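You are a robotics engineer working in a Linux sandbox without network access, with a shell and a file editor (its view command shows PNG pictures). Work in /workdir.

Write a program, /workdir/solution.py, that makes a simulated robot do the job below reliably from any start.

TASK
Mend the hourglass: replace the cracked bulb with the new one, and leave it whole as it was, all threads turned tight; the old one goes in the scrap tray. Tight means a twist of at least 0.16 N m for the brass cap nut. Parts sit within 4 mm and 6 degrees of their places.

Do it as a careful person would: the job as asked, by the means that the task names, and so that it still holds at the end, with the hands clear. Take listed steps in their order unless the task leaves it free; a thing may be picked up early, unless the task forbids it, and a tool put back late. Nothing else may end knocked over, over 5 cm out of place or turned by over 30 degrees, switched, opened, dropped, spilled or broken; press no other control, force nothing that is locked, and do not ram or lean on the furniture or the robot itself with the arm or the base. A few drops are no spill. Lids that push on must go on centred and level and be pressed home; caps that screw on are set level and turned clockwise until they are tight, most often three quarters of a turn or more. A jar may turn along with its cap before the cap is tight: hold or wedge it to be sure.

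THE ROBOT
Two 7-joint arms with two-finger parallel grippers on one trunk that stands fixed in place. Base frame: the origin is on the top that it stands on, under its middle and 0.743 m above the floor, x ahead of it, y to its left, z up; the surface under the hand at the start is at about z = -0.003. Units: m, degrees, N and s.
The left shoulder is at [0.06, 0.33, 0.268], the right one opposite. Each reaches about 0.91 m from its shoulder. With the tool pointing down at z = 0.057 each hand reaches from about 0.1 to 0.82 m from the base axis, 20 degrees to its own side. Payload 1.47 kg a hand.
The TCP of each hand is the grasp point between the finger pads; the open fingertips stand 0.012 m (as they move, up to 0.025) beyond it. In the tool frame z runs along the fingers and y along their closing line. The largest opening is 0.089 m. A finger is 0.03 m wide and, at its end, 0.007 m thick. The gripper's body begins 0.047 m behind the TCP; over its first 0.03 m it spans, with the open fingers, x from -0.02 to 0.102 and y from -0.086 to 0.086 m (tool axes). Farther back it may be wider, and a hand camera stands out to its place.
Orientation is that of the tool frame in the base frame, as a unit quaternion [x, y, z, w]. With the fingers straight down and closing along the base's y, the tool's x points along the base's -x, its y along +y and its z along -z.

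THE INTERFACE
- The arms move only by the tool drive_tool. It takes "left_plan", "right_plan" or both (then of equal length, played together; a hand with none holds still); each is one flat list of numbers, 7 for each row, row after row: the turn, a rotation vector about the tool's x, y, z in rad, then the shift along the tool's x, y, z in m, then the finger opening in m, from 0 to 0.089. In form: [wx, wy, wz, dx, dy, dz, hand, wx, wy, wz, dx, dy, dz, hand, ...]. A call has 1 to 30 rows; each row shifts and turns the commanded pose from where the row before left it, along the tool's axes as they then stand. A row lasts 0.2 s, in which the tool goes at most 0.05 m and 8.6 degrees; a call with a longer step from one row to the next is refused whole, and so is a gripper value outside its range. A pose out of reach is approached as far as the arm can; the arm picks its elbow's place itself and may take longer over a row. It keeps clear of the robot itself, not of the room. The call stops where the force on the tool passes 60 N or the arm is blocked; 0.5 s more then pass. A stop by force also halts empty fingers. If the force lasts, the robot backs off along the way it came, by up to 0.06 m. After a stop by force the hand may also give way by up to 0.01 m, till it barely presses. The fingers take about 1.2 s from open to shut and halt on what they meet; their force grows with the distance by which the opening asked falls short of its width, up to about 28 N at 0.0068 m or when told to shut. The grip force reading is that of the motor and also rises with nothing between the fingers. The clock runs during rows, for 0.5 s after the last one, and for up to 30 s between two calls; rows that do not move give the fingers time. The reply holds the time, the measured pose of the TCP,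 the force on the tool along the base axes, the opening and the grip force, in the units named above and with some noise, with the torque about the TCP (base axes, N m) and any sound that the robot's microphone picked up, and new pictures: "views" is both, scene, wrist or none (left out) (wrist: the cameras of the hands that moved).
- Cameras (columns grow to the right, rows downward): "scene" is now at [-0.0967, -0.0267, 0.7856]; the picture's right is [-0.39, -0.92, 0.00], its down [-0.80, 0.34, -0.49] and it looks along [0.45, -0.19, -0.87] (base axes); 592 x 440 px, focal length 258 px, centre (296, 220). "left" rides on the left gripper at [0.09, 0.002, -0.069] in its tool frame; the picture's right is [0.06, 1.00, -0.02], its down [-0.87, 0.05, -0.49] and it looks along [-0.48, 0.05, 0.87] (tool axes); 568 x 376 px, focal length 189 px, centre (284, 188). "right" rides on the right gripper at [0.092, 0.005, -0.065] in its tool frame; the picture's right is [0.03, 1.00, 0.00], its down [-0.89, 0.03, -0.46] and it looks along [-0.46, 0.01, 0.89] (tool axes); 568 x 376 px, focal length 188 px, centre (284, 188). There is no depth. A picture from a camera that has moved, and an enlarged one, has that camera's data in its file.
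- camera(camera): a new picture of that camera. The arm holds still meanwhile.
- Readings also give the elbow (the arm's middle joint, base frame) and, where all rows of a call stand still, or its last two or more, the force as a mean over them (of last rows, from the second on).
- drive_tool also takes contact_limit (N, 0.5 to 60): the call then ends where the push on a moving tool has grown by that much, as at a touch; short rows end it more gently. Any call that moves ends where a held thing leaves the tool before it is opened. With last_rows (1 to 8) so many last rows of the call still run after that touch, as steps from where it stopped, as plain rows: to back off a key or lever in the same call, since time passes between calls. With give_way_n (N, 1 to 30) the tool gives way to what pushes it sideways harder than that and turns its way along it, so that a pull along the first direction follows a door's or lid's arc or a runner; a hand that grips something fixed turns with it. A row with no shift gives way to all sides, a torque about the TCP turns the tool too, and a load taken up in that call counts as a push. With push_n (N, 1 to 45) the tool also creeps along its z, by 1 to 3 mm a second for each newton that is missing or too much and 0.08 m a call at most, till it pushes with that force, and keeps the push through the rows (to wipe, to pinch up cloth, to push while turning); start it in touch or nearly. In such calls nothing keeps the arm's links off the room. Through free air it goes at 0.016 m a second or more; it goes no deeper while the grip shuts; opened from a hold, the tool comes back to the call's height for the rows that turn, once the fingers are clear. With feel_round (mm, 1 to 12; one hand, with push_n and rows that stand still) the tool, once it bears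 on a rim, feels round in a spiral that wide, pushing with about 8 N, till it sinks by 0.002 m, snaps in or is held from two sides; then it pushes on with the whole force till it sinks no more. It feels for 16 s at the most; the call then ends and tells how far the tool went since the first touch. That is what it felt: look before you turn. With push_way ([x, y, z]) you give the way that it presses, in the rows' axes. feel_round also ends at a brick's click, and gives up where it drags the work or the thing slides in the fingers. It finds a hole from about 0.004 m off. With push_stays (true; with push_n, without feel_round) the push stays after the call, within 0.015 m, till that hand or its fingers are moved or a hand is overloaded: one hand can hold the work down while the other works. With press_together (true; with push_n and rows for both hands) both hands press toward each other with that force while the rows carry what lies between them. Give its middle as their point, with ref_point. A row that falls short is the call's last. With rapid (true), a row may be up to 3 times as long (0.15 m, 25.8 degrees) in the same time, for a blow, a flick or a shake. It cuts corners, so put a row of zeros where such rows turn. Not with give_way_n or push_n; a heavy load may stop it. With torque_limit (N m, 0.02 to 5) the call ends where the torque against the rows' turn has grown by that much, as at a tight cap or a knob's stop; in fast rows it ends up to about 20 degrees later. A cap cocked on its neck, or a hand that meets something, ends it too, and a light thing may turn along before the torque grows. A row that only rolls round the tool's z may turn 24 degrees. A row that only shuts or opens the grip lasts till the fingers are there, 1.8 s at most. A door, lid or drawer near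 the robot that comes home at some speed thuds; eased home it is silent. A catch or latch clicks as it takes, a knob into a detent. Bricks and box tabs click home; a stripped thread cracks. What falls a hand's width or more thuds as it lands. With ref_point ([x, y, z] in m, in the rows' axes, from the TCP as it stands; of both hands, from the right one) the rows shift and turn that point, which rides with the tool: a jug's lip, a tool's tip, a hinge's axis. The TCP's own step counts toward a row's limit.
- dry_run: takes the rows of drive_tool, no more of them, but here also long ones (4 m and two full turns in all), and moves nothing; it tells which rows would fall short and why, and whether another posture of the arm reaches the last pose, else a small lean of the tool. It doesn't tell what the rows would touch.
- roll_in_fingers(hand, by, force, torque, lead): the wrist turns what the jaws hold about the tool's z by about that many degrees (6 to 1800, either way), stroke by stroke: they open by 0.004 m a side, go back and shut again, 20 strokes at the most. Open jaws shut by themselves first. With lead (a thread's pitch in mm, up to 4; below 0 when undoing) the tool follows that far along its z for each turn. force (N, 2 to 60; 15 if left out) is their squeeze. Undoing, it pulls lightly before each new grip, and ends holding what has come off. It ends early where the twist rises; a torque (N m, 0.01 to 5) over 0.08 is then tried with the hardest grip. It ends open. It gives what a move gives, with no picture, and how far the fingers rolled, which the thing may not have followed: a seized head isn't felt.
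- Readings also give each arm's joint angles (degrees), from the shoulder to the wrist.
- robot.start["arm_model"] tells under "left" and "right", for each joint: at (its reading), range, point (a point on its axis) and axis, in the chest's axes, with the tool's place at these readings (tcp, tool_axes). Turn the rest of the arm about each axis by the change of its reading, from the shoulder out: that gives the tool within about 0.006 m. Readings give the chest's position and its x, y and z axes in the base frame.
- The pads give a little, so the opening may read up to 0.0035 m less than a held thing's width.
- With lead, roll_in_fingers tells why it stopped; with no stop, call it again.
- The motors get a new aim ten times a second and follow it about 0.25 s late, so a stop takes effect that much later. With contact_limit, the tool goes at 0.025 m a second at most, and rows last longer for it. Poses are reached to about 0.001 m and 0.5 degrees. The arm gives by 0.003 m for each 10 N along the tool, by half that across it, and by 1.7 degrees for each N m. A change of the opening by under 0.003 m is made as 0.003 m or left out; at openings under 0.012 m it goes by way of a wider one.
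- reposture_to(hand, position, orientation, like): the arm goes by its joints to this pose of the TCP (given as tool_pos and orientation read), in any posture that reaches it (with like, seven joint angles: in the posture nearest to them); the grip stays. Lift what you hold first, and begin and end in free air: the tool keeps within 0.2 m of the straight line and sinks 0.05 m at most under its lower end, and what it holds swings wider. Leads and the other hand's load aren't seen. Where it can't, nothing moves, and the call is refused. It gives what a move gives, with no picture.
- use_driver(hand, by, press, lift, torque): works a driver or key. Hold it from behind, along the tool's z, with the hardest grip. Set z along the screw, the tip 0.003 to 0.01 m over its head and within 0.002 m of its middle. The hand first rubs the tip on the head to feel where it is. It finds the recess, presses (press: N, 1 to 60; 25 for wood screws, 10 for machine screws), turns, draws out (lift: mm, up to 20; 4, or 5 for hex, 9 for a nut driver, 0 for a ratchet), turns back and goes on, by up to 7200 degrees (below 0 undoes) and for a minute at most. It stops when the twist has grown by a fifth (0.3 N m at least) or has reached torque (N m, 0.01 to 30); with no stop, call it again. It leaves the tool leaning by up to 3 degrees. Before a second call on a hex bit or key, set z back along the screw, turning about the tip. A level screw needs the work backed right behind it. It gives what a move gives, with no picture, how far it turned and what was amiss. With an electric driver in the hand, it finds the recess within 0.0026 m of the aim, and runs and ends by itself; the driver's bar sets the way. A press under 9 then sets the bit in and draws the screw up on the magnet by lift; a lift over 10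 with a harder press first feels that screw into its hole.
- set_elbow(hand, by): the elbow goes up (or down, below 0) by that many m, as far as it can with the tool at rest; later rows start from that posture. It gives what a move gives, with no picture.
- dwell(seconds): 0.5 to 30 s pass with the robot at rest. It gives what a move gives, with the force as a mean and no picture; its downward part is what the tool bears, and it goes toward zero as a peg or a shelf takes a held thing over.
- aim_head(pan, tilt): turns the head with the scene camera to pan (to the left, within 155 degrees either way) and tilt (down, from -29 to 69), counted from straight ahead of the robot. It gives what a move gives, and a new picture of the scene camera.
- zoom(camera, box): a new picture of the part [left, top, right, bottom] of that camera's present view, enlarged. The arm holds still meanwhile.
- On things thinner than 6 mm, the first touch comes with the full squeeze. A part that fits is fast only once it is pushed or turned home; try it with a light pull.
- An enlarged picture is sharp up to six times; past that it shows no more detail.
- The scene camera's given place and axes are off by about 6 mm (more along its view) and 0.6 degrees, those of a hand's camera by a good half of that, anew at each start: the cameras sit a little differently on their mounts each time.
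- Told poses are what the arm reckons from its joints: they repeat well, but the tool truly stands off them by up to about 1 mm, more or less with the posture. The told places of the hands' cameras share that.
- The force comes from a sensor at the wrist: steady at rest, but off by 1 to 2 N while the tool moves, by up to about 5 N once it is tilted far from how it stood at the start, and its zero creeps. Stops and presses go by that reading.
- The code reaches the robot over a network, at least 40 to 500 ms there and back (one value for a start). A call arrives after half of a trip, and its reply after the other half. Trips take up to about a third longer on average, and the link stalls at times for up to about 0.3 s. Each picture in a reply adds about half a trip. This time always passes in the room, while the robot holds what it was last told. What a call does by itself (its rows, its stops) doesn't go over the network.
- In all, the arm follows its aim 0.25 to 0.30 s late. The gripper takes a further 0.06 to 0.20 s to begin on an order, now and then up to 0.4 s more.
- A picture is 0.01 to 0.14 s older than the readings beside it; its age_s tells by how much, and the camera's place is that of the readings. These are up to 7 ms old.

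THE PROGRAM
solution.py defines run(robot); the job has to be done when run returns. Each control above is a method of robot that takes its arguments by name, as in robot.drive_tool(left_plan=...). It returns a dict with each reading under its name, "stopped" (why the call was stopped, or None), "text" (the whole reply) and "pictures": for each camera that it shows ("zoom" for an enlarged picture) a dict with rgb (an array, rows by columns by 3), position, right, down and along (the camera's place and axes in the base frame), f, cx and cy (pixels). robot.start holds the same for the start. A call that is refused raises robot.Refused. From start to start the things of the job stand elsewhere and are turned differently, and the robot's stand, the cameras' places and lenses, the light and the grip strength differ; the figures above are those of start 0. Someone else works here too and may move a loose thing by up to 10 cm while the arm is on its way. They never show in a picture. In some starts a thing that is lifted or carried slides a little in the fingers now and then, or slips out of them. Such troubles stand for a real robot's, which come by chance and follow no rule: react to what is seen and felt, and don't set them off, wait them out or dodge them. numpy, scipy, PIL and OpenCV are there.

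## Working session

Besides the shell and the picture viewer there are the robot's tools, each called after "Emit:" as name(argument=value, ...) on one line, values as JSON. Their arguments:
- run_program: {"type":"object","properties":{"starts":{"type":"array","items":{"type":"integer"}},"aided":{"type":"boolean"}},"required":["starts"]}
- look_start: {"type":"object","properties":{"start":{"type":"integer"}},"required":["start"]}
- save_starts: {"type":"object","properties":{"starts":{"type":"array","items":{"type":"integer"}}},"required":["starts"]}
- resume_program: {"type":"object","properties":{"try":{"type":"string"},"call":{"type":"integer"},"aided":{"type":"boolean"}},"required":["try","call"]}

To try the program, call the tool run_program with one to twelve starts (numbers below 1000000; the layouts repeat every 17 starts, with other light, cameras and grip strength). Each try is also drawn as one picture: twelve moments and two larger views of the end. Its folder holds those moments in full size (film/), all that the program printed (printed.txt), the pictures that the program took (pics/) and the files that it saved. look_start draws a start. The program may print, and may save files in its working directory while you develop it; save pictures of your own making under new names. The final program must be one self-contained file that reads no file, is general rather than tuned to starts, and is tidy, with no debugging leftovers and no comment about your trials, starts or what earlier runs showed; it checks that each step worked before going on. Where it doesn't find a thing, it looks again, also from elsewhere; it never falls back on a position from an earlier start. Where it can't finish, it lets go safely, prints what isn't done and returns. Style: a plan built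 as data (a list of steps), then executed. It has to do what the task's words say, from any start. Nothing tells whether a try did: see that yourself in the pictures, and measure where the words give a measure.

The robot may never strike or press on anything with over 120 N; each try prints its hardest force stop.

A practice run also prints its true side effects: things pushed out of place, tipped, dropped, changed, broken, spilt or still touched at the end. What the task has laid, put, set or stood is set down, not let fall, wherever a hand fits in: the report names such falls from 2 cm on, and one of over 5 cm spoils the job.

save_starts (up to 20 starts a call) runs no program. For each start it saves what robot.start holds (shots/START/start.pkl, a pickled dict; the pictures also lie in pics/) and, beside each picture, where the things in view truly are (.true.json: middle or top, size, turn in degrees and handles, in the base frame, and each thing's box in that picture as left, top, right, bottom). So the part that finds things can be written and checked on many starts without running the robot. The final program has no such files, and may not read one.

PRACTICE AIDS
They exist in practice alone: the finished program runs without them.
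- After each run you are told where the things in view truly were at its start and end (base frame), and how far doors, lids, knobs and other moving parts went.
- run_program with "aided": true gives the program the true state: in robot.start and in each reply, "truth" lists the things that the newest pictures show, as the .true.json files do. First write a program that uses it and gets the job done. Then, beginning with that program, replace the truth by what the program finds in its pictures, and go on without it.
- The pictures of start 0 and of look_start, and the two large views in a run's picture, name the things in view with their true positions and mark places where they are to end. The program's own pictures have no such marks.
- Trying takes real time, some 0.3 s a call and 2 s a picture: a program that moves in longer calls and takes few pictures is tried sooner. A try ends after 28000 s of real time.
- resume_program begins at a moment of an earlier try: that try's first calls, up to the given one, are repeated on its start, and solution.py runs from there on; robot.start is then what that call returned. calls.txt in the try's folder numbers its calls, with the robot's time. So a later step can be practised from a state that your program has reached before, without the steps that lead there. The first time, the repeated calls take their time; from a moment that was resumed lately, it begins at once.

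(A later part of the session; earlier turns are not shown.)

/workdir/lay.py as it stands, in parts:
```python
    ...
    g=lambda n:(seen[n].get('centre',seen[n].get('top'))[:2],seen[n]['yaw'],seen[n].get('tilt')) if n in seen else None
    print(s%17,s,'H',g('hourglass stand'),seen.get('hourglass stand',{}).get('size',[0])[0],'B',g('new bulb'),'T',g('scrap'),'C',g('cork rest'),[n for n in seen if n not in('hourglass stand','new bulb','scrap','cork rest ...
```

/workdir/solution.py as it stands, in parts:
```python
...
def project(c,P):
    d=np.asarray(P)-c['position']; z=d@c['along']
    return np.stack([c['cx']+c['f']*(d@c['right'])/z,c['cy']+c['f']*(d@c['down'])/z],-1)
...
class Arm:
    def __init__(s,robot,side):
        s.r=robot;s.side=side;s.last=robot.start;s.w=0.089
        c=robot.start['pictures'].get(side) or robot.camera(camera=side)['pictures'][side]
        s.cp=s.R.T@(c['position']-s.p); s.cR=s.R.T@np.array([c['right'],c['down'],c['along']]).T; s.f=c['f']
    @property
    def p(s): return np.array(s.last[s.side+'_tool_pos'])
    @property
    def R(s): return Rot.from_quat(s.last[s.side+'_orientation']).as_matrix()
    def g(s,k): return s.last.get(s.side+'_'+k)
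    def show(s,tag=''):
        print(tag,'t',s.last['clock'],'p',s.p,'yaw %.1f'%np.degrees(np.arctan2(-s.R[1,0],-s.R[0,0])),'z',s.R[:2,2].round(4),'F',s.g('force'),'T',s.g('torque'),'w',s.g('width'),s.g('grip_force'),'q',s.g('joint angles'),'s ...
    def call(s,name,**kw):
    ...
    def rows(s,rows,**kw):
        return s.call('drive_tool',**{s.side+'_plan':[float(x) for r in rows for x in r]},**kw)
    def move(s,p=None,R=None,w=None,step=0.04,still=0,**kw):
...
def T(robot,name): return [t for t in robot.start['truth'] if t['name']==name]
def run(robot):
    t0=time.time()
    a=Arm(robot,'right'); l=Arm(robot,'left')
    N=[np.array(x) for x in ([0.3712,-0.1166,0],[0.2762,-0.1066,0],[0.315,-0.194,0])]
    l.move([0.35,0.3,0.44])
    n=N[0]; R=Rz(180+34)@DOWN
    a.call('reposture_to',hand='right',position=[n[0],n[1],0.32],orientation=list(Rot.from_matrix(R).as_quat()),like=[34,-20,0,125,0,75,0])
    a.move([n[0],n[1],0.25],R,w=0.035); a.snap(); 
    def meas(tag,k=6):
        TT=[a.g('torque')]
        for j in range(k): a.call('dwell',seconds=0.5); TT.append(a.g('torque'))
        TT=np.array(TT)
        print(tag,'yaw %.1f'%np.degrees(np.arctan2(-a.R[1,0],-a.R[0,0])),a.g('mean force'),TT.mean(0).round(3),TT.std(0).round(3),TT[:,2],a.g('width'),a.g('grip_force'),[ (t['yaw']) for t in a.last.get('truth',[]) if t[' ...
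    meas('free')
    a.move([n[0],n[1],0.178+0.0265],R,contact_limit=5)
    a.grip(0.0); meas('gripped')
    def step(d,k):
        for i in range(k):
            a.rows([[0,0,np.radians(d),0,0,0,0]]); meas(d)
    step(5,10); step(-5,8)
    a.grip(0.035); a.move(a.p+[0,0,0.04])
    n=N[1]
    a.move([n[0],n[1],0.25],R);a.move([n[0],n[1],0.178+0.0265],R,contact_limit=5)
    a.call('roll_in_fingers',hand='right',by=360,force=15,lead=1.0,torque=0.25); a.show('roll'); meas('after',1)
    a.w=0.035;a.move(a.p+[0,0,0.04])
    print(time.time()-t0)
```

View /workdir/v/m.png

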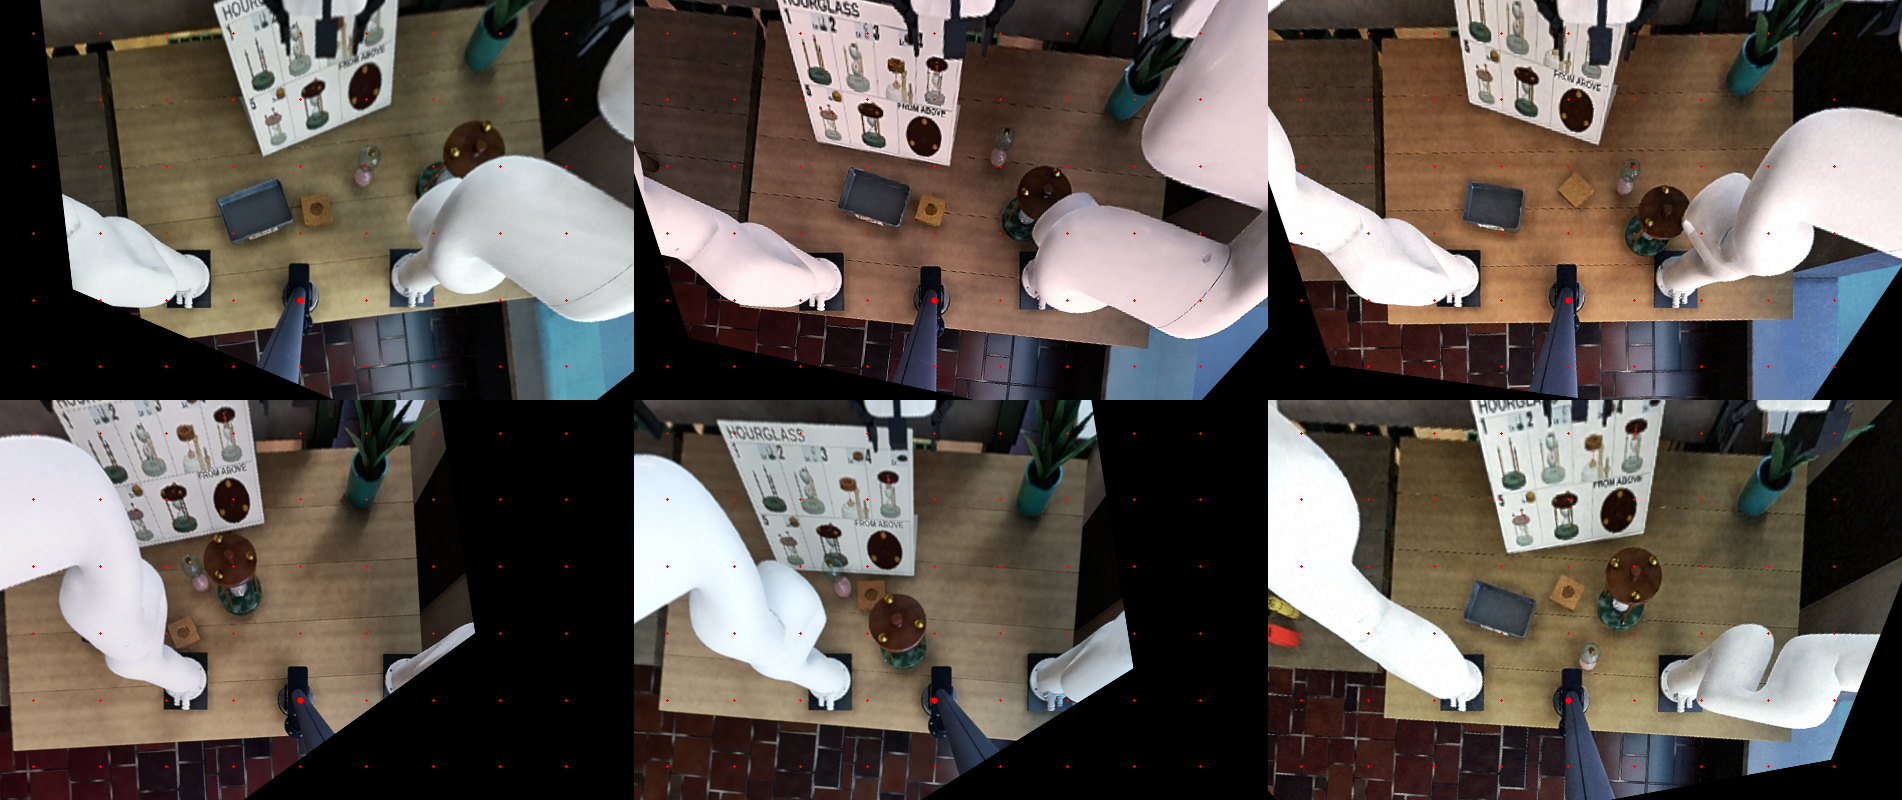

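View /workdir/runs/007_start44/film.png

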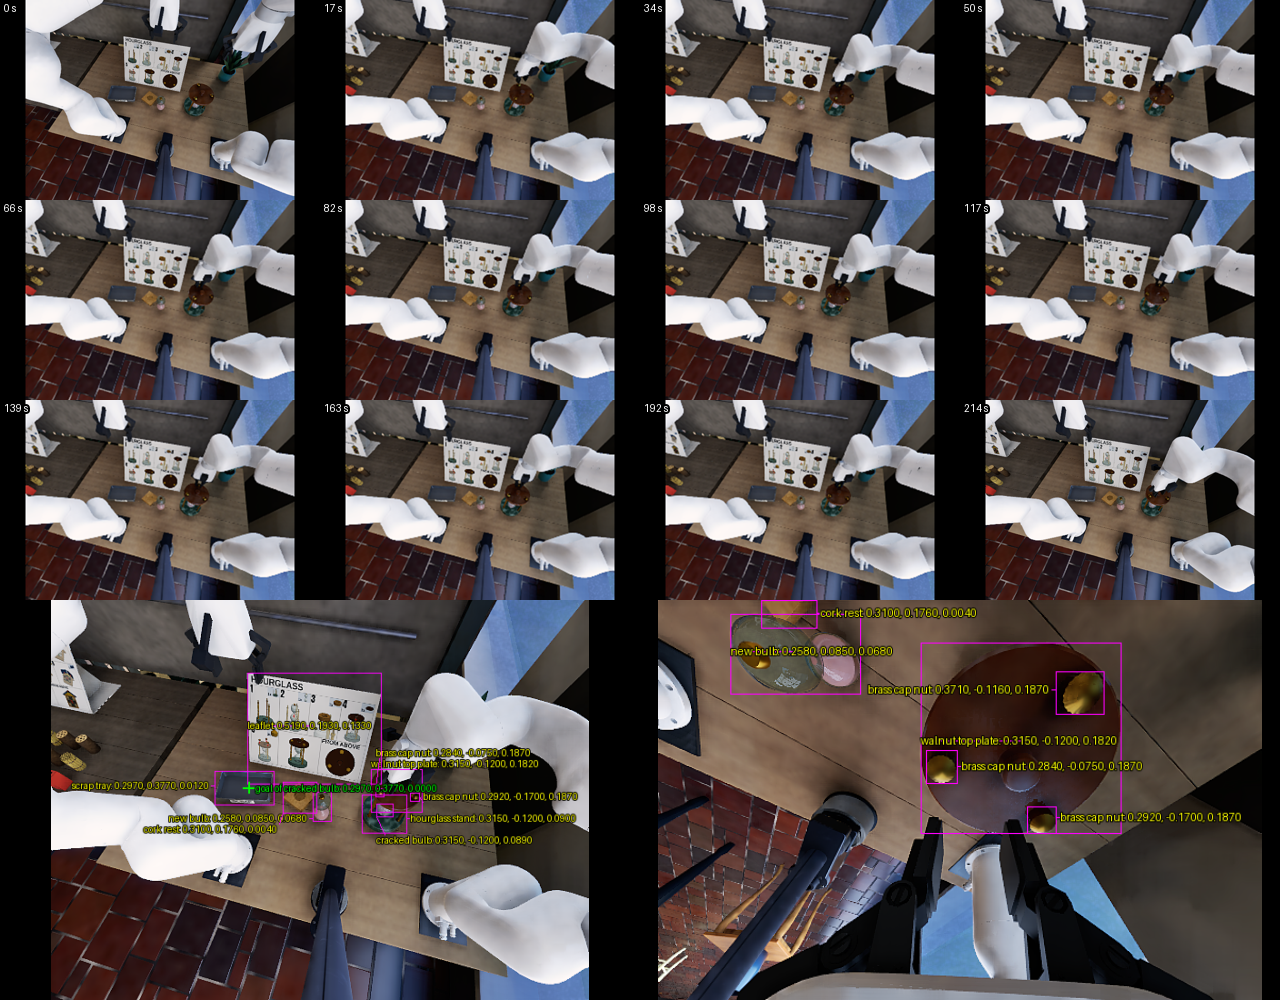

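```bash
cd /workdir; cat > dev/arm1.py <<'E'
import numpy as np, cv2, pickle, time
from scipy.spatial.transform import Rotation

def wrap(a): return (np.asarray(a)+180.0)%360.0-180.0
def heading(v): return np.degrees(np.arctan2(v[1],v[0]))
def unit(deg): 
    a=np.radians(deg); return np.stack([np.cos(a),np.sin(a),0*a],-1)
def downward(yaw):
    c,s,_=unit(yaw); return np.array([[c,s,0],[s,-c,0],[0,0,-1.]])
UP=np.array([0,0,1.])
def project(c,P):
    d=np.asarray(P)-c['position']; z=d@c['along']
    return np.stack([c['cx']+c['f']*(d@c['right'])/z,c['cy']+c['f']*(d@c['down'])/z],-1)
LOG=[]; LOGF=open('log.txt','w')
def log(*a): print(*a,file=LOGF,flush=True)
class Arm:
    def __init__(s,robot,side):
        s.r=robot;s.side=side;s.last=robot.start;s.w=0.089
        s.shoulder=np.array([0.06,0.33 if side=='left' else -0.33,0.268]); s.sg=1 if side=='right' else -1
        c=robot.camera(camera=side)['pictures'][side]
        s.cp=s.R.T@(c['position']-s.p); s.cR=s.R.T@np.array([c['right'],c['down'],c['along']]).T; s.f=c['f']
    @property
    def p(s): return np.array(s.last[s.side+'_tool_pos'])
    @property
    def R(s): return Rotation.from_quat(s.last[s.side+'_orientation']).as_matrix()
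    @property
    def yaw(s): return heading(s.R[:,0])
    def az(s,p): return heading(np.array(p)[:2]-s.shoulder[:2])
    @property
    def twist(s): return float(wrap(s.yaw-s.az(s.p)))
    def g(s,k): return s.last.get(s.side+'_'+k)
    def show(s,tag=''):
        log(tag,'t',s.last['clock'],s.p,'tw %.1f'%s.twist,s.R[:2,2].round(3),'F',s.g('mean force') or s.g('force'),'T',s.g('torque'),'w',s.g('width'),s.g('grip_force'),'q',np.round(s.g('joint angles')).astype(int).tolist(),str(s.last['stopped'])[:150],{k:v for k,v in s.last.items() if not k.startswith(('left','right','chest','head','truth','clock','text','pict','stopped','arm_m'))})
    def call(s,name,**kw):
        s.last=getattr(s.r,name)(**kw)
        if s.last['stopped'] or 'sound' in s.last['text']: s.show('   !')
        return s.last
    def rows(s,rows,**kw):
        for i in range(0,len(rows),30):
            s.call('drive_tool',**{s.side+'_plan':[float(x) for r in rows[i:i+30] for x in r]},**kw)
            if s.last['stopped']: break
        return s.last['stopped']
    def follow(s,poses,still=0,**kw):
        p0,R0=s.p,s.R; rows=[]
        for p,R in poses:
            rows.append([*np.round(Rotation.from_matrix(R0.T@R).as_rotvec(),7),*np.round(R0.T@(p-p0),7),s.w]); p0,R0=p,R
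        return s.rows(rows+[[0]*6+[s.w]]*still,**kw)
    def go(s,p=None,tw=None,w=None,step=0.04,yaw=None,**kw):
        p0=s.p; p=p0 if p is None else np.array(p,float); t0=s.twist
        if w is not None: s.w=w
        if tw is None: tw=float(wrap((s.yaw if yaw is None else yaw)-s.az(p)))
        a0,a1=s.az(p0),s.az(p); r0,r1=[np.linalg.norm((q-s.shoulder)[:2]) for q in (p0,p)]
        L=np.sqrt((np.radians(a1-a0)*max(r0,r1))**2+(r1-r0)**2+(p-p0)[2]**2)
        n=int(max(1,np.ceil(L/step),np.ceil(abs(a1-a0)/8)))
        turn=a1+tw-a0-t0; part=np.clip(turn,-8.2*n,8.2*n); poses=[]
        for f in np.arange(1,n+1)/n:
            q=s.shoulder+unit(a0+(a1-a0)*f)*(r0+(r1-r0)*f); q[2]=p0[2]+(p-p0)[2]*f
            poses.append((q,downward(a0+t0+part*f)))
        m=int(np.ceil(abs(turn-part)/23.9))
        poses+=[(q,downward(a0+t0+part+(turn-part)*(i+1)/m)) for i in range(m)]
        return s.follow(poses,**kw)
    def z(s,z,**kw): return s.go([*s.p[:2],z],**kw)
    def grip(s,w):
        s.w=w; return s.rows([[0]*6+[w]]*2)
    def natural(s,p,tw):
        d=np.array(p)-s.shoulder; h=np.hypot(*d[:2])-0.076; v=d[2]+0.247; D=np.hypot(h,v); a,b=0.2977,0.3512
        lean=np.degrees(np.arctan2(h,v)-np.arccos((a*a+D*D-b*b)/(2*a*D)))-10.16
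        bend=180-np.degrees(np.arccos((a*a+b*b-D*D)/(2*a*b)))+22.9
        return [s.sg*s.az(p),lean,0,bend,0,180-lean-bend,-s.sg*tw]
    def repost(s,p,tw):
        s.call('reposture_to',hand=s.side,position=[float(x) for x in p],orientation=[float(x) for x in Rotation.from_matrix(downward(s.az(p)+tw)).as_quat()],like=[float(x) for x in s.natural(p,tw)]); log('nat',np.round(s.natural(p,tw))); s.show('repost')
    def cam(s):
        A=s.R@s.cR
        return dict(position=s.p+s.R@s.cp,right=A[:,0],down=A[:,1],along=A[:,2],f=s.f,cx=284.,cy=188.)
    def keep(s,r,name,tag):
        c=dict(r['pictures'][name]); c.update(p=s.p,R=s.R,tag=tag,truth=r.get('truth'),w=s.g('width'),side=s.side); LOG.append(c); see(r); return c
    def snap(s,tag=''): return s.keep(s.r.camera(camera=s.side),s.side,tag)
    def zoom(s,P,rad,tag=''):
        c=s.cam(); P=np.array(P); uv=project(c,P); h=max(32,c['f']*rad/((P-c['position'])@c['along'])); h=min(h,187); w=h*568/376
        u=np.clip(uv[0],w,568-w); v=np.clip(uv[1],h,376-h)
        return s.keep(s.r.zoom(camera=s.side,box=[int(u-w),int(v-h),int(u+w),int(v+h)]),'zoom',tag)
TR={}
def see(r):
    for t in r.get('truth') or []: TR[t['name']]=t
def C(n): return np.array(TR[n].get('centre',TR[n].get('top')))
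def dump(): pickle.dump(LOG,open('log.pkl','wb'))
E
cat dev/arm1.py - > solution.py <<'E'
def run(robot):
    try: main(robot)
    finally: dump()
def main(robot):
    see(robot.start)
    L=Arm(robot,'left'); Rr=Arm(robot,'right')
    L.repost([0.36,0.36,0.42],0); Rr.last=L.last
    Rr.repost([0.36,-0.3,0.42],0); L.last=Rr.last
    L.snap('survey'); Rr.snap('survey'); L.keep(robot.aim_head(pan=-60,tilt=40),'scene','room'); L.keep(robot.aim_head(pan=0,tilt=62),'scene','survey_scene')
    H=C('walnut top plate'); s=TR['walnut top plate']['size'][0]/0.136; z0=TR['hourglass stand']['foot_top_z'][0]
    a,b=(L,Rr) if np.linalg.norm((H-L.shoulder)[:2])<0.64 else (Rr,L)
    if a is L: b.go([0.25,min(-0.36,H[1]-0.33),0.5],0); b.show('park')
    def at(P,h): return np.array([P[0],P[1],z0+h*s])
    def posts():
        return [C('hourglass stand')+0.052*s*unit(TR['hourglass stand']['yaw']+90+120*k) for k in range(3)]
    def views(P,h,rads,tag,tws=(-90,0,90)):
        for tw in tws:
            a.go(P+UP*h,tw)
            for r in rads: a.zoom(P,r,tag) if r else a.snap(tag)
    a.go(at(H,0.3),-120); a.snap('topfar'); a.show('top')
    views(at(H,0.175),0.08,[0.075],'top',(-120,-40,40,120))
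    a.go(at(H,0.191)+UP*0.035,90,w=0); a.grip(0); a.z(at(H,0.191)[2]+0.015,contact_limit=2,step=0.002); a.show('knobtouch'); a.z(a.p[2]+0.02,w=0.032)
    obst=[(C(n)[:2],r) for n,r in (('hourglass stand',0.14),('new bulb',0.11),('cork rest',0.08),('scrap',0.14),('leaflet',0.26)) if n in TR]+[(np.zeros(2),0.16),(b.shoulder[:2],0.2)]
    def spot(r):
        G=np.array([(x,y) for x in np.arange(0.1,0.5,0.01) for y in np.arange(-0.6,0.6,0.01)])
        d=np.linalg.norm(G-a.shoulder[:2],axis=1); ok=(d>0.24)&(d<0.68)
        for c,q in obst: ok&=np.linalg.norm(G-c,axis=1)>q+r
        G=G[ok]; g=G[np.argmin(np.linalg.norm(G-H[:2],axis=1))]; obst.append((g,r+0.03)); return np.array([*g,z0])
    def away(P):
        y=heading(P-H); return float(np.clip(wrap(y-a.az(P)),-150,150))
    spots=[]
    for k in range(3):
        a.snap('x'); n=posts()[k]; zt=at(n,0.171)[2]+0.0265
        tws=np.arange(-156,157,12.); cam=n[:2]+0.085*unit(a.az(n)+tws)[:,:2]
        ok=(np.linalg.norm(cam,axis=1)>0.1)&(np.linalg.norm(cam-a.shoulder[:2],axis=1)>0.15)&(np.linalg.norm(cam-b.shoulder[:2],axis=1)>0.14)
        runs=np.split(tws[ok],np.where(np.diff(tws[ok])>13)[0]+1); rr=max(runs,key=len); lo,hi=rr[0],rr[-1]; log('range',lo,hi)
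        a.go([*n[:2],max(a.p[2],zt+0.04)],lo,w=0.032); a.zoom(at(n,0.18),0.02,'nut')
        a.go([*n[:2],zt],lo,contact_limit=5); a.go([*n[:2],zt],lo); a.grip(0); a.show('nutgrip')
        m=int(np.ceil((hi-lo)/23.9)); d=np.radians(hi-lo)/m; lead=0.001*d/(2*np.pi); tot=0
        for j in range(25):
            rows=[] if j==0 else [[0]*6+[0.030]]+[[0,0,d,0,0,0.0008/m,0.030]]*m+[[0]*7]
            rows+=[[0,0,-d,0,0,-lead,0]]*m
            a.rows(rows); tot+=hi-lo; f0=a.g('force')[2]
            a.rows([[0,0,0,0,0,-0.0008,0],[0]*7,[0]*7]); a.show('stroke %d %.1f'%(tot,f0))
            if tot>1400 and a.g('mean force')[2]>-1.3:
                a.w=0; z=a.p[2]
                if not a.z(z+0.004,contact_limit=2.5,step=0.001): break
                a.z(z)
        a.w=0; a.zoom(a.p-UP*0.02,0.025,'nutoff')
        a.go(a.p+UP*0.025,(lo+hi)/2); a.zoom(a.p-UP*0.02,0.02,'nutheld'); a.zoom(at(n,0.175),0.015,'stud')
        P=spot(0.015); spots.append(P); tw=away(P)
        a.go([*P[:2],a.p[2]+0.01],tw); a.z(z0+0.036); a.zoom(a.p-UP*0.02,0.02,'nutheld2'); a.z(z0+0.015,contact_limit=2,step=0.002); a.grip(0.035); a.z(z0+0.08); a.zoom(P+UP*0.01,0.025,'nutpark'); a.snap('nutpark'); a.z(0.26)
    a.go(at(H,0.27),0,w=0.045); a.snap('x'); H=C('hourglass stand')
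    views(at(H,0.175),0.08,[0.075],'studs')
    P=spot(0.075); tw=away(P)
    a.go(at(H,0.24),0); a.go(at(H,0.171)+UP*0.028,contact_limit=5); a.grip(0); a.show('knobgrip'); a.snap('plategrip')
    a.z(a.p[2]+0.02,contact_limit=8,step=0.003,still=2); a.show('platelift'); a.z(a.p[2]+0.025,still=3); a.show('platelift'); a.snap('plateheld')
    a.go([*P[:2],a.p[2]],tw); a.z(z0+0.06); a.snap('plateheld2'); a.z(z0+0.02,contact_limit=3,step=0.002); a.grip(0.05); a.z(z0+0.12); a.snap('platepark'); a.zoom(P+UP*0.012,0.075,'platepark'); a.z(0.27); a.zoom(P+UP*0.012,0.075,'platepark')
    log(TR['walnut top plate'])
    views(at(H,0.16),0.1,[0.075,0.025],'ring')
    log(TR)
E
```

```text
(no output)
```

Emit:
run_program(starts=[10,0,8,9,14,1], aided=true)

```text
start 10: the program ran to its end; ended at 326 s after 167 calls; force stops 0; side effects: none; picture: runs/008_start10/film.png
truly, at the start (base frame, m): hourglass stand middle [0.321, -0.139, 0.09], turned -66.0 degrees; new bulb middle [0.258, 0.085, 0.068], turned 100.0 degrees; walnut top plate middle [0.321, -0.139, 0.182], turned -66.0 degrees; brass cap nut middle [0.371, -0.117, 0.187], turned -66.0 degrees; brass cap nut middle [0.276, -0.107, 0.187], turned -66.0 degrees; brass cap nut middle [0.315, -0.194, 0.187], turned -66.0 degrees; cracked bulb middle [0.321, -0.139, 0.089], turned -66.0 degrees; scrap top [0.297, 0.377, 0.0], turned -80.0 degrees; leaflet middle [0.519, 0.193, 0.133], turned -90.0 degrees; cork rest middle [0.31, 0.176, 0.004], turned -116.0 degrees
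truly, at the end (base frame, m): hourglass stand middle [0.321, -0.139, 0.09], turned -66.0 degrees; new bulb middle [0.258, 0.085, 0.068], turned 100.0 degrees; cork collar middle [0.321, -0.139, 0.159], turned -66.0 degrees; walnut top plate middle [0.453, 0.528, 0.013], turned 63.0 degrees; brass cap nut middle [0.171, -0.101, 0.005], turned 23.0 degrees; brass cap nut middle [0.46, -0.212, 0.005], turned -157.0 degrees; brass cap nut middle [0.199, -0.041, 0.005], turned 11.0 degrees; cracked bulb middle [0.321, -0.139, 0.089], turned -66.0 degrees; scrap top [0.297, 0.377, 0.0], turned -80.0 degrees; cork rest middle [0.31, 0.176, 0.004], turned -116.0 degrees; aloe plant middle [0.636, -0.33, 0.143], turned -91.0 degrees

start 0: the program ran to its end; ended at 339 s after 160 calls; force stops 0; side effects: none; picture: runs/008_start0/film.png
truly, at the start (base frame, m): hourglass stand middle [0.311, -0.408, 0.088], turned -111.0 degrees; new bulb middle [0.336, -0.179, 0.066], turned 14.0 degrees; walnut top plate middle [0.311, -0.408, 0.176], turned -111.0 degrees; brass cap nut middle [0.361, -0.427, 0.18], turned -111.0 degrees; brass cap nut middle [0.303, -0.355, 0.18], turned -111.0 degrees; brass cap nut middle [0.27, -0.441, 0.18], turned -111.0 degrees; cracked bulb middle [0.311, -0.408, 0.087], turned -111.0 degrees; scrap top [0.243, 0.127, 0.001], turned -71.0 degrees; cork rest middle [0.252, -0.048, 0.005], turned -81.0 degrees; leaflet middle [0.573, -0.045, 0.124], turned -68.0 degrees; scrap tray middle [0.243, 0.127, 0.013], turned -71.0 degrees
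truly, at the end (base frame, m): hourglass stand middle [0.31, -0.406, 0.088], turned -109.0 degrees; new bulb middle [0.336, -0.179, 0.066], turned 14.0 degrees; cork collar middle [0.311, -0.407, 0.154], turned -108.0 degrees; walnut top plate middle [0.149, -0.561, 0.013], turned 132.0 degrees; brass cap nut middle [0.279, -0.559, 0.005], turned 38.0 degrees; brass cap nut middle [0.439, -0.32, 0.005], turned 156.0 degrees; brass cap nut middle [0.421, -0.522, 0.005], turned 101.0 degrees; cracked bulb middle [0.31, -0.406, 0.087], turned -109.0 degrees; scrap top [0.243, 0.127, 0.001], turned -71.0 degrees; cork rest middle [0.252, -0.048, 0.005], turned -81.0 degrees

start 8: the program ran to its end; ended at 306 s after 165 calls; force stops 0; side effects: none; picture: runs/008_start8/film.png
truly, at the start (base frame, m): hourglass stand middle [0.159, -0.041, 0.077], turned -125.0 degrees; new bulb middle [0.103, 0.127, 0.056], turned -158.0 degrees; walnut top plate middle [0.159, -0.041, 0.161], turned -125.0 degrees; brass cap nut middle [0.201, -0.07, 0.165], turned -125.0 degrees; brass cap nut middle [0.163, 0.009, 0.165], turned -125.0 degrees; brass cap nut middle [0.113, -0.063, 0.165], turned -125.0 degrees; cracked bulb middle [0.159, -0.041, 0.076], turned -125.0 degrees; scrap top [0.237, 0.463, -0.005], turned -82.0 degrees; leaflet middle [0.543, 0.359, 0.13], turned -90.0 degrees; cork rest middle [0.235, 0.285, -0.002], turned -62.0 degrees
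truly, at the end (base frame, m): hourglass stand middle [0.158, -0.043, 0.077], turned -120.0 degrees; new bulb middle [0.103, 0.127, 0.056], turned -158.0 degrees; cork collar middle [0.158, -0.044, 0.139], turned -120.0 degrees; walnut top plate middle [0.291, 0.131, 0.006], turned 8.0 degrees; brass cap nut middle [0.27, -0.149, -0.002], turned -180.0 degrees; brass cap nut middle [0.308, -0.081, -0.002], turned 150.0 degrees; brass cap nut middle [0.309, -0.002, -0.002], turned -179.0 degrees; cracked bulb middle [0.158, -0.043, 0.076], turned -120.0 degrees; scrap top [0.237, 0.463, -0.005], turned -82.0 degrees; cork rest middle [0.235, 0.285, -0.002], turned -62.0 degrees

start 9: the program ran to its end; ended at 345 s after 194 calls; force stops 0; side effects: none; picture: runs/008_start9/film.png
truly, at the start (base frame, m): hourglass stand middle [0.188, -0.239, 0.076], turned -87.0 degrees; new bulb middle [0.323, -0.168, 0.056], turned -95.0 degrees; walnut top plate middle [0.188, -0.239, 0.158], turned -87.0 degrees; brass cap nut middle [0.238, -0.236, 0.162], turned -87.0 degrees; brass cap nut middle [0.161, -0.197, 0.162], turned -87.0 degrees; brass cap nut middle [0.166, -0.283, 0.162], turned -87.0 degrees; cracked bulb middle [0.188, -0.239, 0.075], turned -87.0 degrees; scrap top [0.264, 0.217, -0.004], turned -99.0 degrees; aloe plant middle [0.649, -0.503, 0.139], turned -89.0 degrees; cork rest middle [0.319, -0.025, -0.001], turned -134.0 degrees
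truly, at the end (base frame, m): hourglass stand middle [0.189, -0.239, 0.076], turned -87.0 degrees; new bulb middle [0.323, -0.168, 0.056], turned -95.0 degrees; walnut top plate middle [0.189, -0.239, 0.158], turned -87.0 degrees; brass cap nut middle [0.19, -0.081, -0.001], turned -114.0 degrees; brass cap nut middle [0.163, -0.197, 0.162], turned -87.0 degrees; brass cap nut middle [0.167, -0.283, 0.162], turned -87.0 degrees; cracked bulb middle [0.189, -0.239, 0.075], turned -87.0 degrees; scrap top [0.264, 0.217, -0.004], turned -99.0 degrees; cork rest middle [0.319, -0.025, -0.001], turned -134.0 degrees

start 14: the program ran to its end; ended at 302 s after 153 calls; force stops 0; side effects: none; picture: runs/008_start14/film.png
truly, at the start (base frame, m): hourglass stand middle [0.316, 0.166, 0.079], turned -58.0 degrees; new bulb middle [0.336, 0.278, 0.059], turned -79.0 degrees; walnut top plate middle [0.316, 0.166, 0.161], turned -58.0 degrees; brass cap nut middle [0.358, 0.192, 0.165], turned -58.0 degrees; brass cap nut middle [0.273, 0.189, 0.165], turned -58.0 degrees; brass cap nut middle [0.318, 0.117, 0.165], turned -58.0 degrees; cracked bulb middle [0.316, 0.166, 0.078], turned -58.0 degrees; leaflet middle [0.581, 0.314, 0.123], turned -78.0 degrees; scrap tray middle [0.204, 0.521, 0.011], turned -100.0 degrees
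truly, at the end (base frame, m): hourglass stand middle [0.313, 0.164, 0.079], turned -53.0 degrees; new bulb middle [0.336, 0.278, 0.059], turned -79.0 degrees; cork collar middle [0.313, 0.164, 0.14], turned -53.0 degrees; walnut top plate middle [0.299, -0.082, 0.01], turned -113.0 degrees; brass cap nut middle [0.37, 0.019, 0.003], turned 173.0 degrees; brass cap nut middle [0.43, 0.06, 0.003], turned -153.0 degrees; brass cap nut middle [0.24, 0.03, 0.003], turned 137.0 degrees; cracked bulb middle [0.313, 0.164, 0.078], turned -53.0 degrees; scrap top [0.204, 0.521, -0.001], turned -100.0 degrees; cork rest middle [0.197, 0.331, 0.003], turned -67.0 degrees; leaflet middle [0.581, 0.314, 0.123], turned -78.0 degrees; scrap tray middle [0.204, 0.521, 0.011], turned -100.0 degrees

start 1: the program ran to its end; ended at 359 s after 171 calls; force stops 2, the hardest at 96 N; side effects: none; picture: runs/008_start1/film.png
truly, at the start (base frame, m): hourglass stand middle [0.237, -0.2, 0.078], turned -133.0 degrees; new bulb middle [0.378, -0.035, 0.058], turned -2.0 degrees; walnut top plate middle [0.237, -0.2, 0.158], turned -133.0 degrees; brass cap nut middle [0.272, -0.233, 0.162], turned -133.0 degrees; brass cap nut middle [0.248, -0.153, 0.162], turned -133.0 degrees; brass cap nut middle [0.191, -0.214, 0.162], turned -133.0 degrees; cracked bulb middle [0.237, -0.2, 0.077], turned -133.0 degrees; scrap top [0.288, 0.203, -0.001], turned -109.0 degrees; cork rest middle [0.308, -0.03, 0.003], turned -81.0 degrees; leaflet middle [0.566, -0.065, 0.12], turned -106.0 degrees
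truly, at the end (base frame, m): hourglass stand middle [0.498, 0.281, 0.078], turned 0.0 degrees; new bulb middle [0.371, 0.094, 0.058], turned 60.0 degrees; walnut top plate middle [0.499, 0.282, 0.158], turned 0.0 degrees; brass cap nut middle [0.173, -0.062, 0.003], turned -113.0 degrees; brass cap nut middle [0.38, -0.271, 0.003], turned 87.0 degrees; brass cap nut middle [0.54, 0.257, 0.162], turned 2.0 degrees; cracked bulb middle [0.498, 0.281, 0.077], turned 0.0 degrees; scrap top [0.288, 0.203, -0.001], turned -109.0 degrees; cork rest middle [0.308, -0.03, 0.003], turned -81.0 degrees; leaflet middle [0.566, -0.065, 0.12], turned -106.0 degrees
```

```bash
cd /workdir; sh(){ sed 's/stopped in row/ROW/; s/the force on the tool changed by as much as was asked.*/CONTACT/; s/None {}//; s/  */ /g' ; }; head -19 runs/008_start10/log.txt | sh | cut -c1-210; echo; for s in 10 0 8 14 1; do echo $s; grep "^stroke\|range" runs/008_start$s/log.txt | awk '/range/{printf "\n%s: ",$0} /stroke/{match($0,/F \[[^]]*\]/); split(substr($0,RSTART+3,RLENGTH-4),f,","); printf "%s:%s/%s ",$2,$3,f[3]}'; echo; done;  echo; grep -A7 range runs/008_start9/log.txt | sed -n 10,16p | sh | cut -c1-330; echo; grep '!' runs/008_start1/log.txt | sh | cut -c1-300 | head -12
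```

```text
nat [ -6. -31. 0. 113. 0. 97. 0.]
repost t 3.8 [0.3601 0.36 0.4198] tw -0.2 [ 0.004 -0.004] F [0.2, -0.1, -0.1] T [0.01, 0.03, 0.02] w 0.0888 0.2 q [-5, -31, 0, 114, 0, 97, 0] 
nat [ 6. -31. 0. 113. 0. 97. 0.]
repost t 7.3 [ 0.3599 -0.3002 0.42 ] tw 0.2 [0.002 0. ] F [0.1, 0.0, -0.2] T [0.01, 0.02, 0.01] w 0.0888 0.1 q [7, -31, -1, 114, 0, 97, 0] 
park t 13.4 [ 0.2495 -0.4689 0.5005] tw -0.1 [-0.001 0.003] F [0.2, -0.2, -0.1] T [0.04, 0.05, 0.0] w 0.0888 0.1 q [-10, -36, -13, 101, -8, 115, 13] 
top t 17.8 [ 0.3218 -0.1387 0.3145] tw -120.2 [-0.004 0.006] F [0.2, -0.2, -0.3] T [0.03, 0.04, 0.01] w 0.0888 0.0 q [31, 14, 34, 88, -8, 81, -115] 
 ! t 29.0 [ 0.3208 -0.1388 0.2229] tw 90.2 [0.004 0.001] F [0.1, 0.0, 0.4] T [0.04, 0.04, 0.01] w 0.0 22.5 q [47, 13, 16, 102, -4, 66, 93] ROW 8 (left hand): CONTACT
knobtouch t 29.0 [ 0.3208 -0.1388 0.2229] tw 90.2 [0.004 0.001] F [0.1, 0.0, 0.4] T [0.04, 0.04, 0.01] w 0.0 22.5 q [47, 13, 16, 102, -4, 66, 93] ROW 8 (left hand): CONTACT
range -156.0 156.0
nutgrip t 38.2 [ 0.3724 -0.1163 0.2045] tw -155.8 [0.003 0.003] F [0.75, 0.72, 0.27] T [0.2, -0.02, -0.05] w 0.0207 27.9 q [20, 19, 40, 101, -14, 64, -146] 
stroke 312 -2.8 t 42.8 [ 0.3719 -0.1164 0.2052] tw 156.1 [-0. 0.003] F [0.45, -0.33, -2.96] T [0.02, -0.04, 0.02] w 0.0207 27.5 q [52, 15, 4, 101, -1, 64, 157] 
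stroke 624 -2.8 t 51.6 [ 0.3723 -0.1166 0.2065] tw 156.2 [-0. 0.003] F [1.07, -0.47, -3.0] T [0.07, 0.02, 0.03] w 0.0212 27.5 q [52, 15, 4, 101, -1, 64, 157] 
stroke 936 -0.2 t 60.8 [ 0.3721 -0.1164 0.2076] tw 155.9 [-0.002 0.007] F [0.23, 2.4, -0.97] T [0.01, -0.01, 0.02] w 0.0212 28.5 q [52, 16, 4, 101, -1, 64, 157] 
stroke 1248 -2.9 t 70.0 [ 0.3723 -0.1169 0.208 ] tw 156.2 [0.001 0.002] F [1.32, -0.73, -3.04] T [0.04, 0.07, 0.03] w 0.0212 28.1 q [52, 15, 4, 101, -1, 64, 157] 
stroke 1560 -0.7 t 79.1 [ 0.3724 -0.117 0.2084] tw 156.2 [-0.001 0.006] F [1.55, -1.33, -2.55] T [0.07, 0.02, 0.02] w 0.0212 28.2 q [52, 15, 3, 101, -1, 64, 157] 
stroke 1872 -2.0 t 88.3 [ 0.3724 -0.1164 0.2097] tw 156.2 [-0. 0.003] F [0.74, 2.48, -1.54] T [0.06, 0.07, 0.02] w 0.0212 28.2 q [52, 15, 3, 101, -1, 64, 157] 
stroke 2184 -0.2 t 97.5 [ 0.3721 -0.1166 0.2113] tw 155.9 [0.004 0.005] F [0.39, -0.29, -0.55] T [0.09, 0.03, 0.01] w 0.0212 28.4 q [52, 15, 3, 101, -1, 64, 157] 
 ! t 108.3 [ 0.1708 -0.1006 0.0222] tw -118.7 [-0.004 0.002] F [0.4, -0.4, 0.4] T [0.06, 0.08, 0.01] w 0.0212 28.1 q [54, 18, 20, 134, -12, 30, -110] ROW 7 (left hand): CONTACT
range -156.0 156.0

10

range -156.0 156.0: 312:-2.8/ -2.96 624:-2.8/ -3.0 936:-0.2/ -0.97 1248:-2.9/ -3.04 1560:-0.7/ -2.55 1872:-2.0/ -1.54 2184:-0.2/ -0.55 
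range -156.0 156.0: 312:0.2/ -0.63 624:-0.3/ -1.55 936:0.0/ -0.79 1248:-0.7/ -0.66 1560:0.3/ 0.28 1872:0.0/ -0.83 2184:-0.1/ -0.48 
range -156.0 156.0: 312:0.2/ -1.32 624:-2.2/ -4.44 936:0.8/ -0.72 1248:0.1/ -1.3 1560:-1.0/ -0.97 1872:-0.8/ -0.56 2184:-0.5/ -0.41 
0

range -156.0 156.0: 312:0.3/ -2.44 624:-1.7/ -2.14 936:-3.5/ -4.07 1248:2.3/ 0.29 1560:-2.5/ -2.76 1872:-2.7/ -2.81 2184:0.1/ -0.27 
range -156.0 156.0: 312:0.2/ -2.74 624:-0.1/ -2.58 936:-2.4/ -2.87 1248:-1.3/ -1.76 1560:0.0/ 0.01 1872:0.5/ -2.42 2184:-0.3/ -0.63 
range -156.0 156.0: 312:-0.1/ -2.74 624:-2.0/ -2.33 936:-2.6/ -4.02 1248:-2.2/ -3.02 1560:0.3/ -2.0 1872:-0.2/ -2.08 2184:-0.7/ -0.71 
8

range -156.0 156.0: 312:-0.2/ -1.95 624:0.3/ -2.15 936:-3.0/ -3.27 1248:-0.7/ -0.98 1560:-0.2/ -2.72 1872:-0.1/ -0.39 
range -72.0 156.0: 228:0.2/ -2.44 456:-0.5/ -1.75 684:-1.3/ -4.22 912:-2.1/ -2.09 1140:0.0/ 0.01 1368:-0.2/ -1.96 1596:2.1/ 0.53 1824:-0.3/ -0.36 
range -72.0 156.0: 228:0.1/ -3.08 456:0.2/ -2.76 684:-2.5/ -3.28 912:1.9/ 0.39 1140:-0.5/ -2.91 1368:-2.7/ -3.45 1596:2.2/ -0.05 1824:0.2/ -0.66 
14

range -156.0 156.0: 312:-2.5/ -3.31 624:-0.5/ -0.72 936:2.8/ 0.55 1248:1.0/ -1.96 1560:-1.7/ -2.79 1872:0.2/ -0.04 
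range -156.0 156.0: 312:-3.1/ -5.05 624:1.8/ -2.22 936:-0.2/ -2.23 1248:0.5/ -2.32 1560:-2.1/ -2.46 1872:0.5/ 0.07 
range -156.0 156.0: 312:-0.4/ -2.52 624:0.1/ 0.12 936:0.4/ -0.11 1248:0.6/ -0.1 1560:0.8/ -1.79 1872:0.0/ 0.17 
1

range -156.0 156.0: 312:-1.3/ -2.62 624:-1.8/ -2.23 936:0.2/ -1.23 1248:-2.2/ -2.47 1560:0.2/ -1.12 1872:-0.6/ -1.13 2184:0.0/ -1.37 2496:0.3/ -0.02 
range -156.0 156.0: 312:1.1/ -1.28 624:-2.4/ -2.63 936:-2.2/ -2.62 1248:-2.0/ -2.39 1560:-1.9/ -4.32 1872:-2.0/ -2.61 2184:-1.4/ -3.75 2496:-0.1/ 0.03 
range -12.0 156.0: 168:0.2/ 0.25 336:0.2/ 0.11 504:0.3/ 0.38 672:0.2/ 0.21 840:0.2/ 0.31 1008:0.3/ 0.17 1176:0.3/ 0.04 1344:0.2/ -0.07 1512:0.1/ 0.06 

range 12.0 156.0
nutgrip t 186.3 [ 0.162 -0.1985 0.2602] tw 51.5 [0.001 0.004] F [-0.09, -0.19, 0.08] T [0.04, -0.01, 0.01] w 0.0 22.4 q [60, 13, 22, 96, -5, 72, 55] 
stroke 144 -0.3 t 189.7 [ 0.1624 -0.1981 0.2611] tw 163.4 [-0.004 -0.001] F [-0.23, -0.21, -0.1] T [0.03, -0.04, 0.01] w 0.0 23.2 q [67, 12, 13, 96, -3, 71, 165] 
 ! t 192.6 [ 0.1614 -0.1986 0.2611] tw 62.3 [-0.002 0.002] F [-0.6, -0.1, -0.2] T [0.01, -0.09, 0.01] w 0.03 0.1 q [63, 13, 18, 96, -4, 72, 65] ROW 8 (left hand): the arm was blocked (arm near the other arm); the commanded pose is now the measured one {'stops so far': 1}
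stroke 288 -0.2 t 194.4 [ 0.1613 -0.1988 0.2622] tw 62.4 [-0.002 0.002] F [-0.53, 0.23, -0.45] T [-0.05, -0.1, 0.01] w 0.0 22.6 q [63, 13, 18, 96, -4, 72, 65] None {'stops so far': 1}
 ! t 196.3 [ 0.1616 -0.1988 0.2622] tw 59.1 [-0.002 0.002] F [0.1, 0.0, -0.3] T [0.0, 0.02, 0.01] w 0.03 0.1 q [62, 13, 19, 96, -4, 72, 62] ROW 3 (left hand): the arm was blocked (arm near the other arm); the commanded pose is now the measured one {'stops so far': 2}
stroke 432 -0.3 t 198.1 [ 0.1613 -0.1987 0.2631] tw 59.0 [-0.002 0.002] F [-0.1, -0.07, -0.13] T [0.03, 0.0, 0.01] w 0.0 22.5 q [62, 13, 19, 96, -4, 72, 62] None {'stops so far': 2}

 ! t 36.3 [ 0.2369 -0.1996 0.1972] tw 89.9 [-0.002 0.002] F [-0.5, 0.4, 0.8] T [0.02, -0.07, 0.02] w 0.0 20.2 q [60, 19, 13, 98, -4, 63, 93] ROW 8 (left hand): CONTACT
 ! t 92.5 [ 0.2719 -0.2331 0.1845] tw 156.0 [ 0.003 -0.003] F [0.5, -1.9, -1.0] T [0.08, 0.01, 0.01] w 0.0179 28.2 q [70, 27, -1, 87, 0, 65, 156] ROW 4 (left hand): CONTACT
 ! t 104.5 [ 0.2729 -0.2328 0.1842] tw 156.0 [-0.003 -0.003] F [1.4, 0.4, -0.5] T [-0.01, -0.03, 0.01] w 0.0182 27.9 q [70, 27, -1, 87, 1, 65, 156] ROW 2 (left hand): CONTACT
 ! t 138.3 [ 0.1704 -0.0603 0.0204] tw -149.8 [-0.003 -0.003] F [-0.5, 0.2, 0.4] T [-0.01, -0.08, 0.01] w 0.0179 27.6 q [54, 13, 18, 142, -9, 26, -143] ROW 8 (left hand): CONTACT
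 ! t 241.2 [ 0.3797 -0.2708 0.0229] tw 35.9 [-0.001 -0.004] F [-0.4, -0.3, 0.5] T [0.02, -0.09, 0.0] w 0.0182 27.8 q [62, 56, 0, 66, 0, 58, 36] ROW 8 (left hand): CONTACT
 ! t 306.3 [ 0.2103 -0.0097 0.0195] tw 150.0 [-0.004 0.002] F [0.0, -0.2, 0.4] T [0.03, 0.0, 0.0] w 0.0 22.2 q [60, 8, 6, 149, -2, 23, 151] ROW 8 (left hand): CONTACT
 ! t 331.0 [ 0.2418 -0.1989 0.1816] tw -0.3 [-0.001 -0.002] F [-0.9, 2.2, 0.2] T [0.06, -0.07, 0.01] w 0.022 28.0 q [51, 21, 23, 100, -9, 61, 6] ROW 4 (left hand): CONTACT
 ! t 338.9 [0.4982 0.2801 0.1801] tw 69.0 [ 0.019 -0. ] F [-0.9, 0.6, -9.4] T [0.06, 0.17, -0.05] w 0.0217 27.6 q [15, -3, -9, 129, -1, 53, 70] ROW 3 (left hand): the force on the tool passed its limit at 60 N (the readings are from after the stop); the commanded pose is now the mea {'stops so far':
 ! t 340.9 [0.4986 0.2803 0.18 ] tw 69.0 [ 0.012 -0.004] F [0.4, 0.1, -11.1] T [-0.03, -0.04, 0.01] w 0.0217 28.7 q [15, -3, -9, 128, 0, 54, 69] ROW 3 (left hand): CONTACT
 ! t 343.8 [0.502 0.279 0.1746] tw 69.0 [ 0.001 -0.002] F [-4.7, 0.5, 2.7] T [0.11, 0.17, -0.02] w 0.0574 0.0 q [15, -1, -8, 128, 0, 54, 69] ROW 2 (left hand): the force on the tool passed its limit at 96 N (the readings are from after the stop); the commanded pose is now the mea {'stops so far': '2
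```

```bash
cd /workdir; cat > lg.py <<'E'
import pickle,sys,glob,numpy as np,cv2
def load(run): return pickle.load(open(f'runs/{run}/log.pkl','rb'))
def sheet(ims,out='v/m.png',cols=4,scale=0.8,labels=None):
    h=max(i.shape[0] for i in ims);w=max(i.shape[1] for i in ims); rows=(len(ims)+cols-1)//cols
    W=np.zeros((rows*h,cols*w,3),np.uint8)
    for k,i in enumerate(ims):
        i=np.ascontiguousarray(i).copy()
        if i.ndim==2: i=np.dstack([i]*3)
        if labels: cv2.putText(i,str(labels[k]),(4,16),0,0.5,(255,255,0),1)
        W[k//cols*h:k//cols*h+i.shape[0],k%cols*w:k%cols*w+i.shape[1]]=i
    cv2.imwrite(out,cv2.resize(W,None,fx=scale,fy=scale,interpolation=cv2.INTER_AREA)[...,::-1])
E
python3 - <<'E'
from lg import *
L=load('008_start14'); P=[c for c in L if c['tag'] in('survey','room','survey_scene','plategrip','plateheld','plateheld2','platepark','ring')]
sheet([c['rgb'][:376,:568] for c in P],labels=[c['tag'] for c in P])
E
tail -1 runs/008_start10/log.txt | grep -o "'cork collar': {[^}]*}"; tail -2 runs/008_start10/log.txt | head -1; grep "knobgrip\|platelift" runs/008_start10/log.txt | cut -c1-150
```

```text
'cork collar': {'name': 'cork collar', 'centre': [0.321, -0.139, 0.159], 'size': [0.038, 0.038, 0.011], 'yaw': -66.0, 'tilt': 0, 'foot_top_z': [0.153, 0.165]}
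{'name': 'walnut top plate', 'centre': [0.453, 0.528, 0.013], 'size': [0.145, 0.145, 0.034], 'yaw': 63.0, 'tilt': 0, 'foot_top_z': [-0.004, 0.03]}
knobgrip t 298.2 [ 0.3213 -0.1383  0.2064] tw -0.2 [ 0.001 -0.003] F [0.54, -0.05, 0.11] T [0.01, 0.05, 0.0] w 0.0253 27.9 q [58, 14, 4, 104, -1, 63, 
platelift t 300.7 [ 0.3212 -0.1384  0.2264] tw -0.2 [ 0.001 -0.003] F [0.24, 0.05, -1.39] T [-0.01, 0.03, 0.02] w 0.0253 27.6 q [57, 13, 4, 101, -1, 6
platelift t 302.1 [ 0.3214 -0.1389  0.252 ] tw -0.1 [-0.     0.007] F [0.54, 0.04, -1.28] T [0.0, 0.1, 0.01] w 0.0253 28.2 q [57, 12, 4, 98, -1, 70, 1
```

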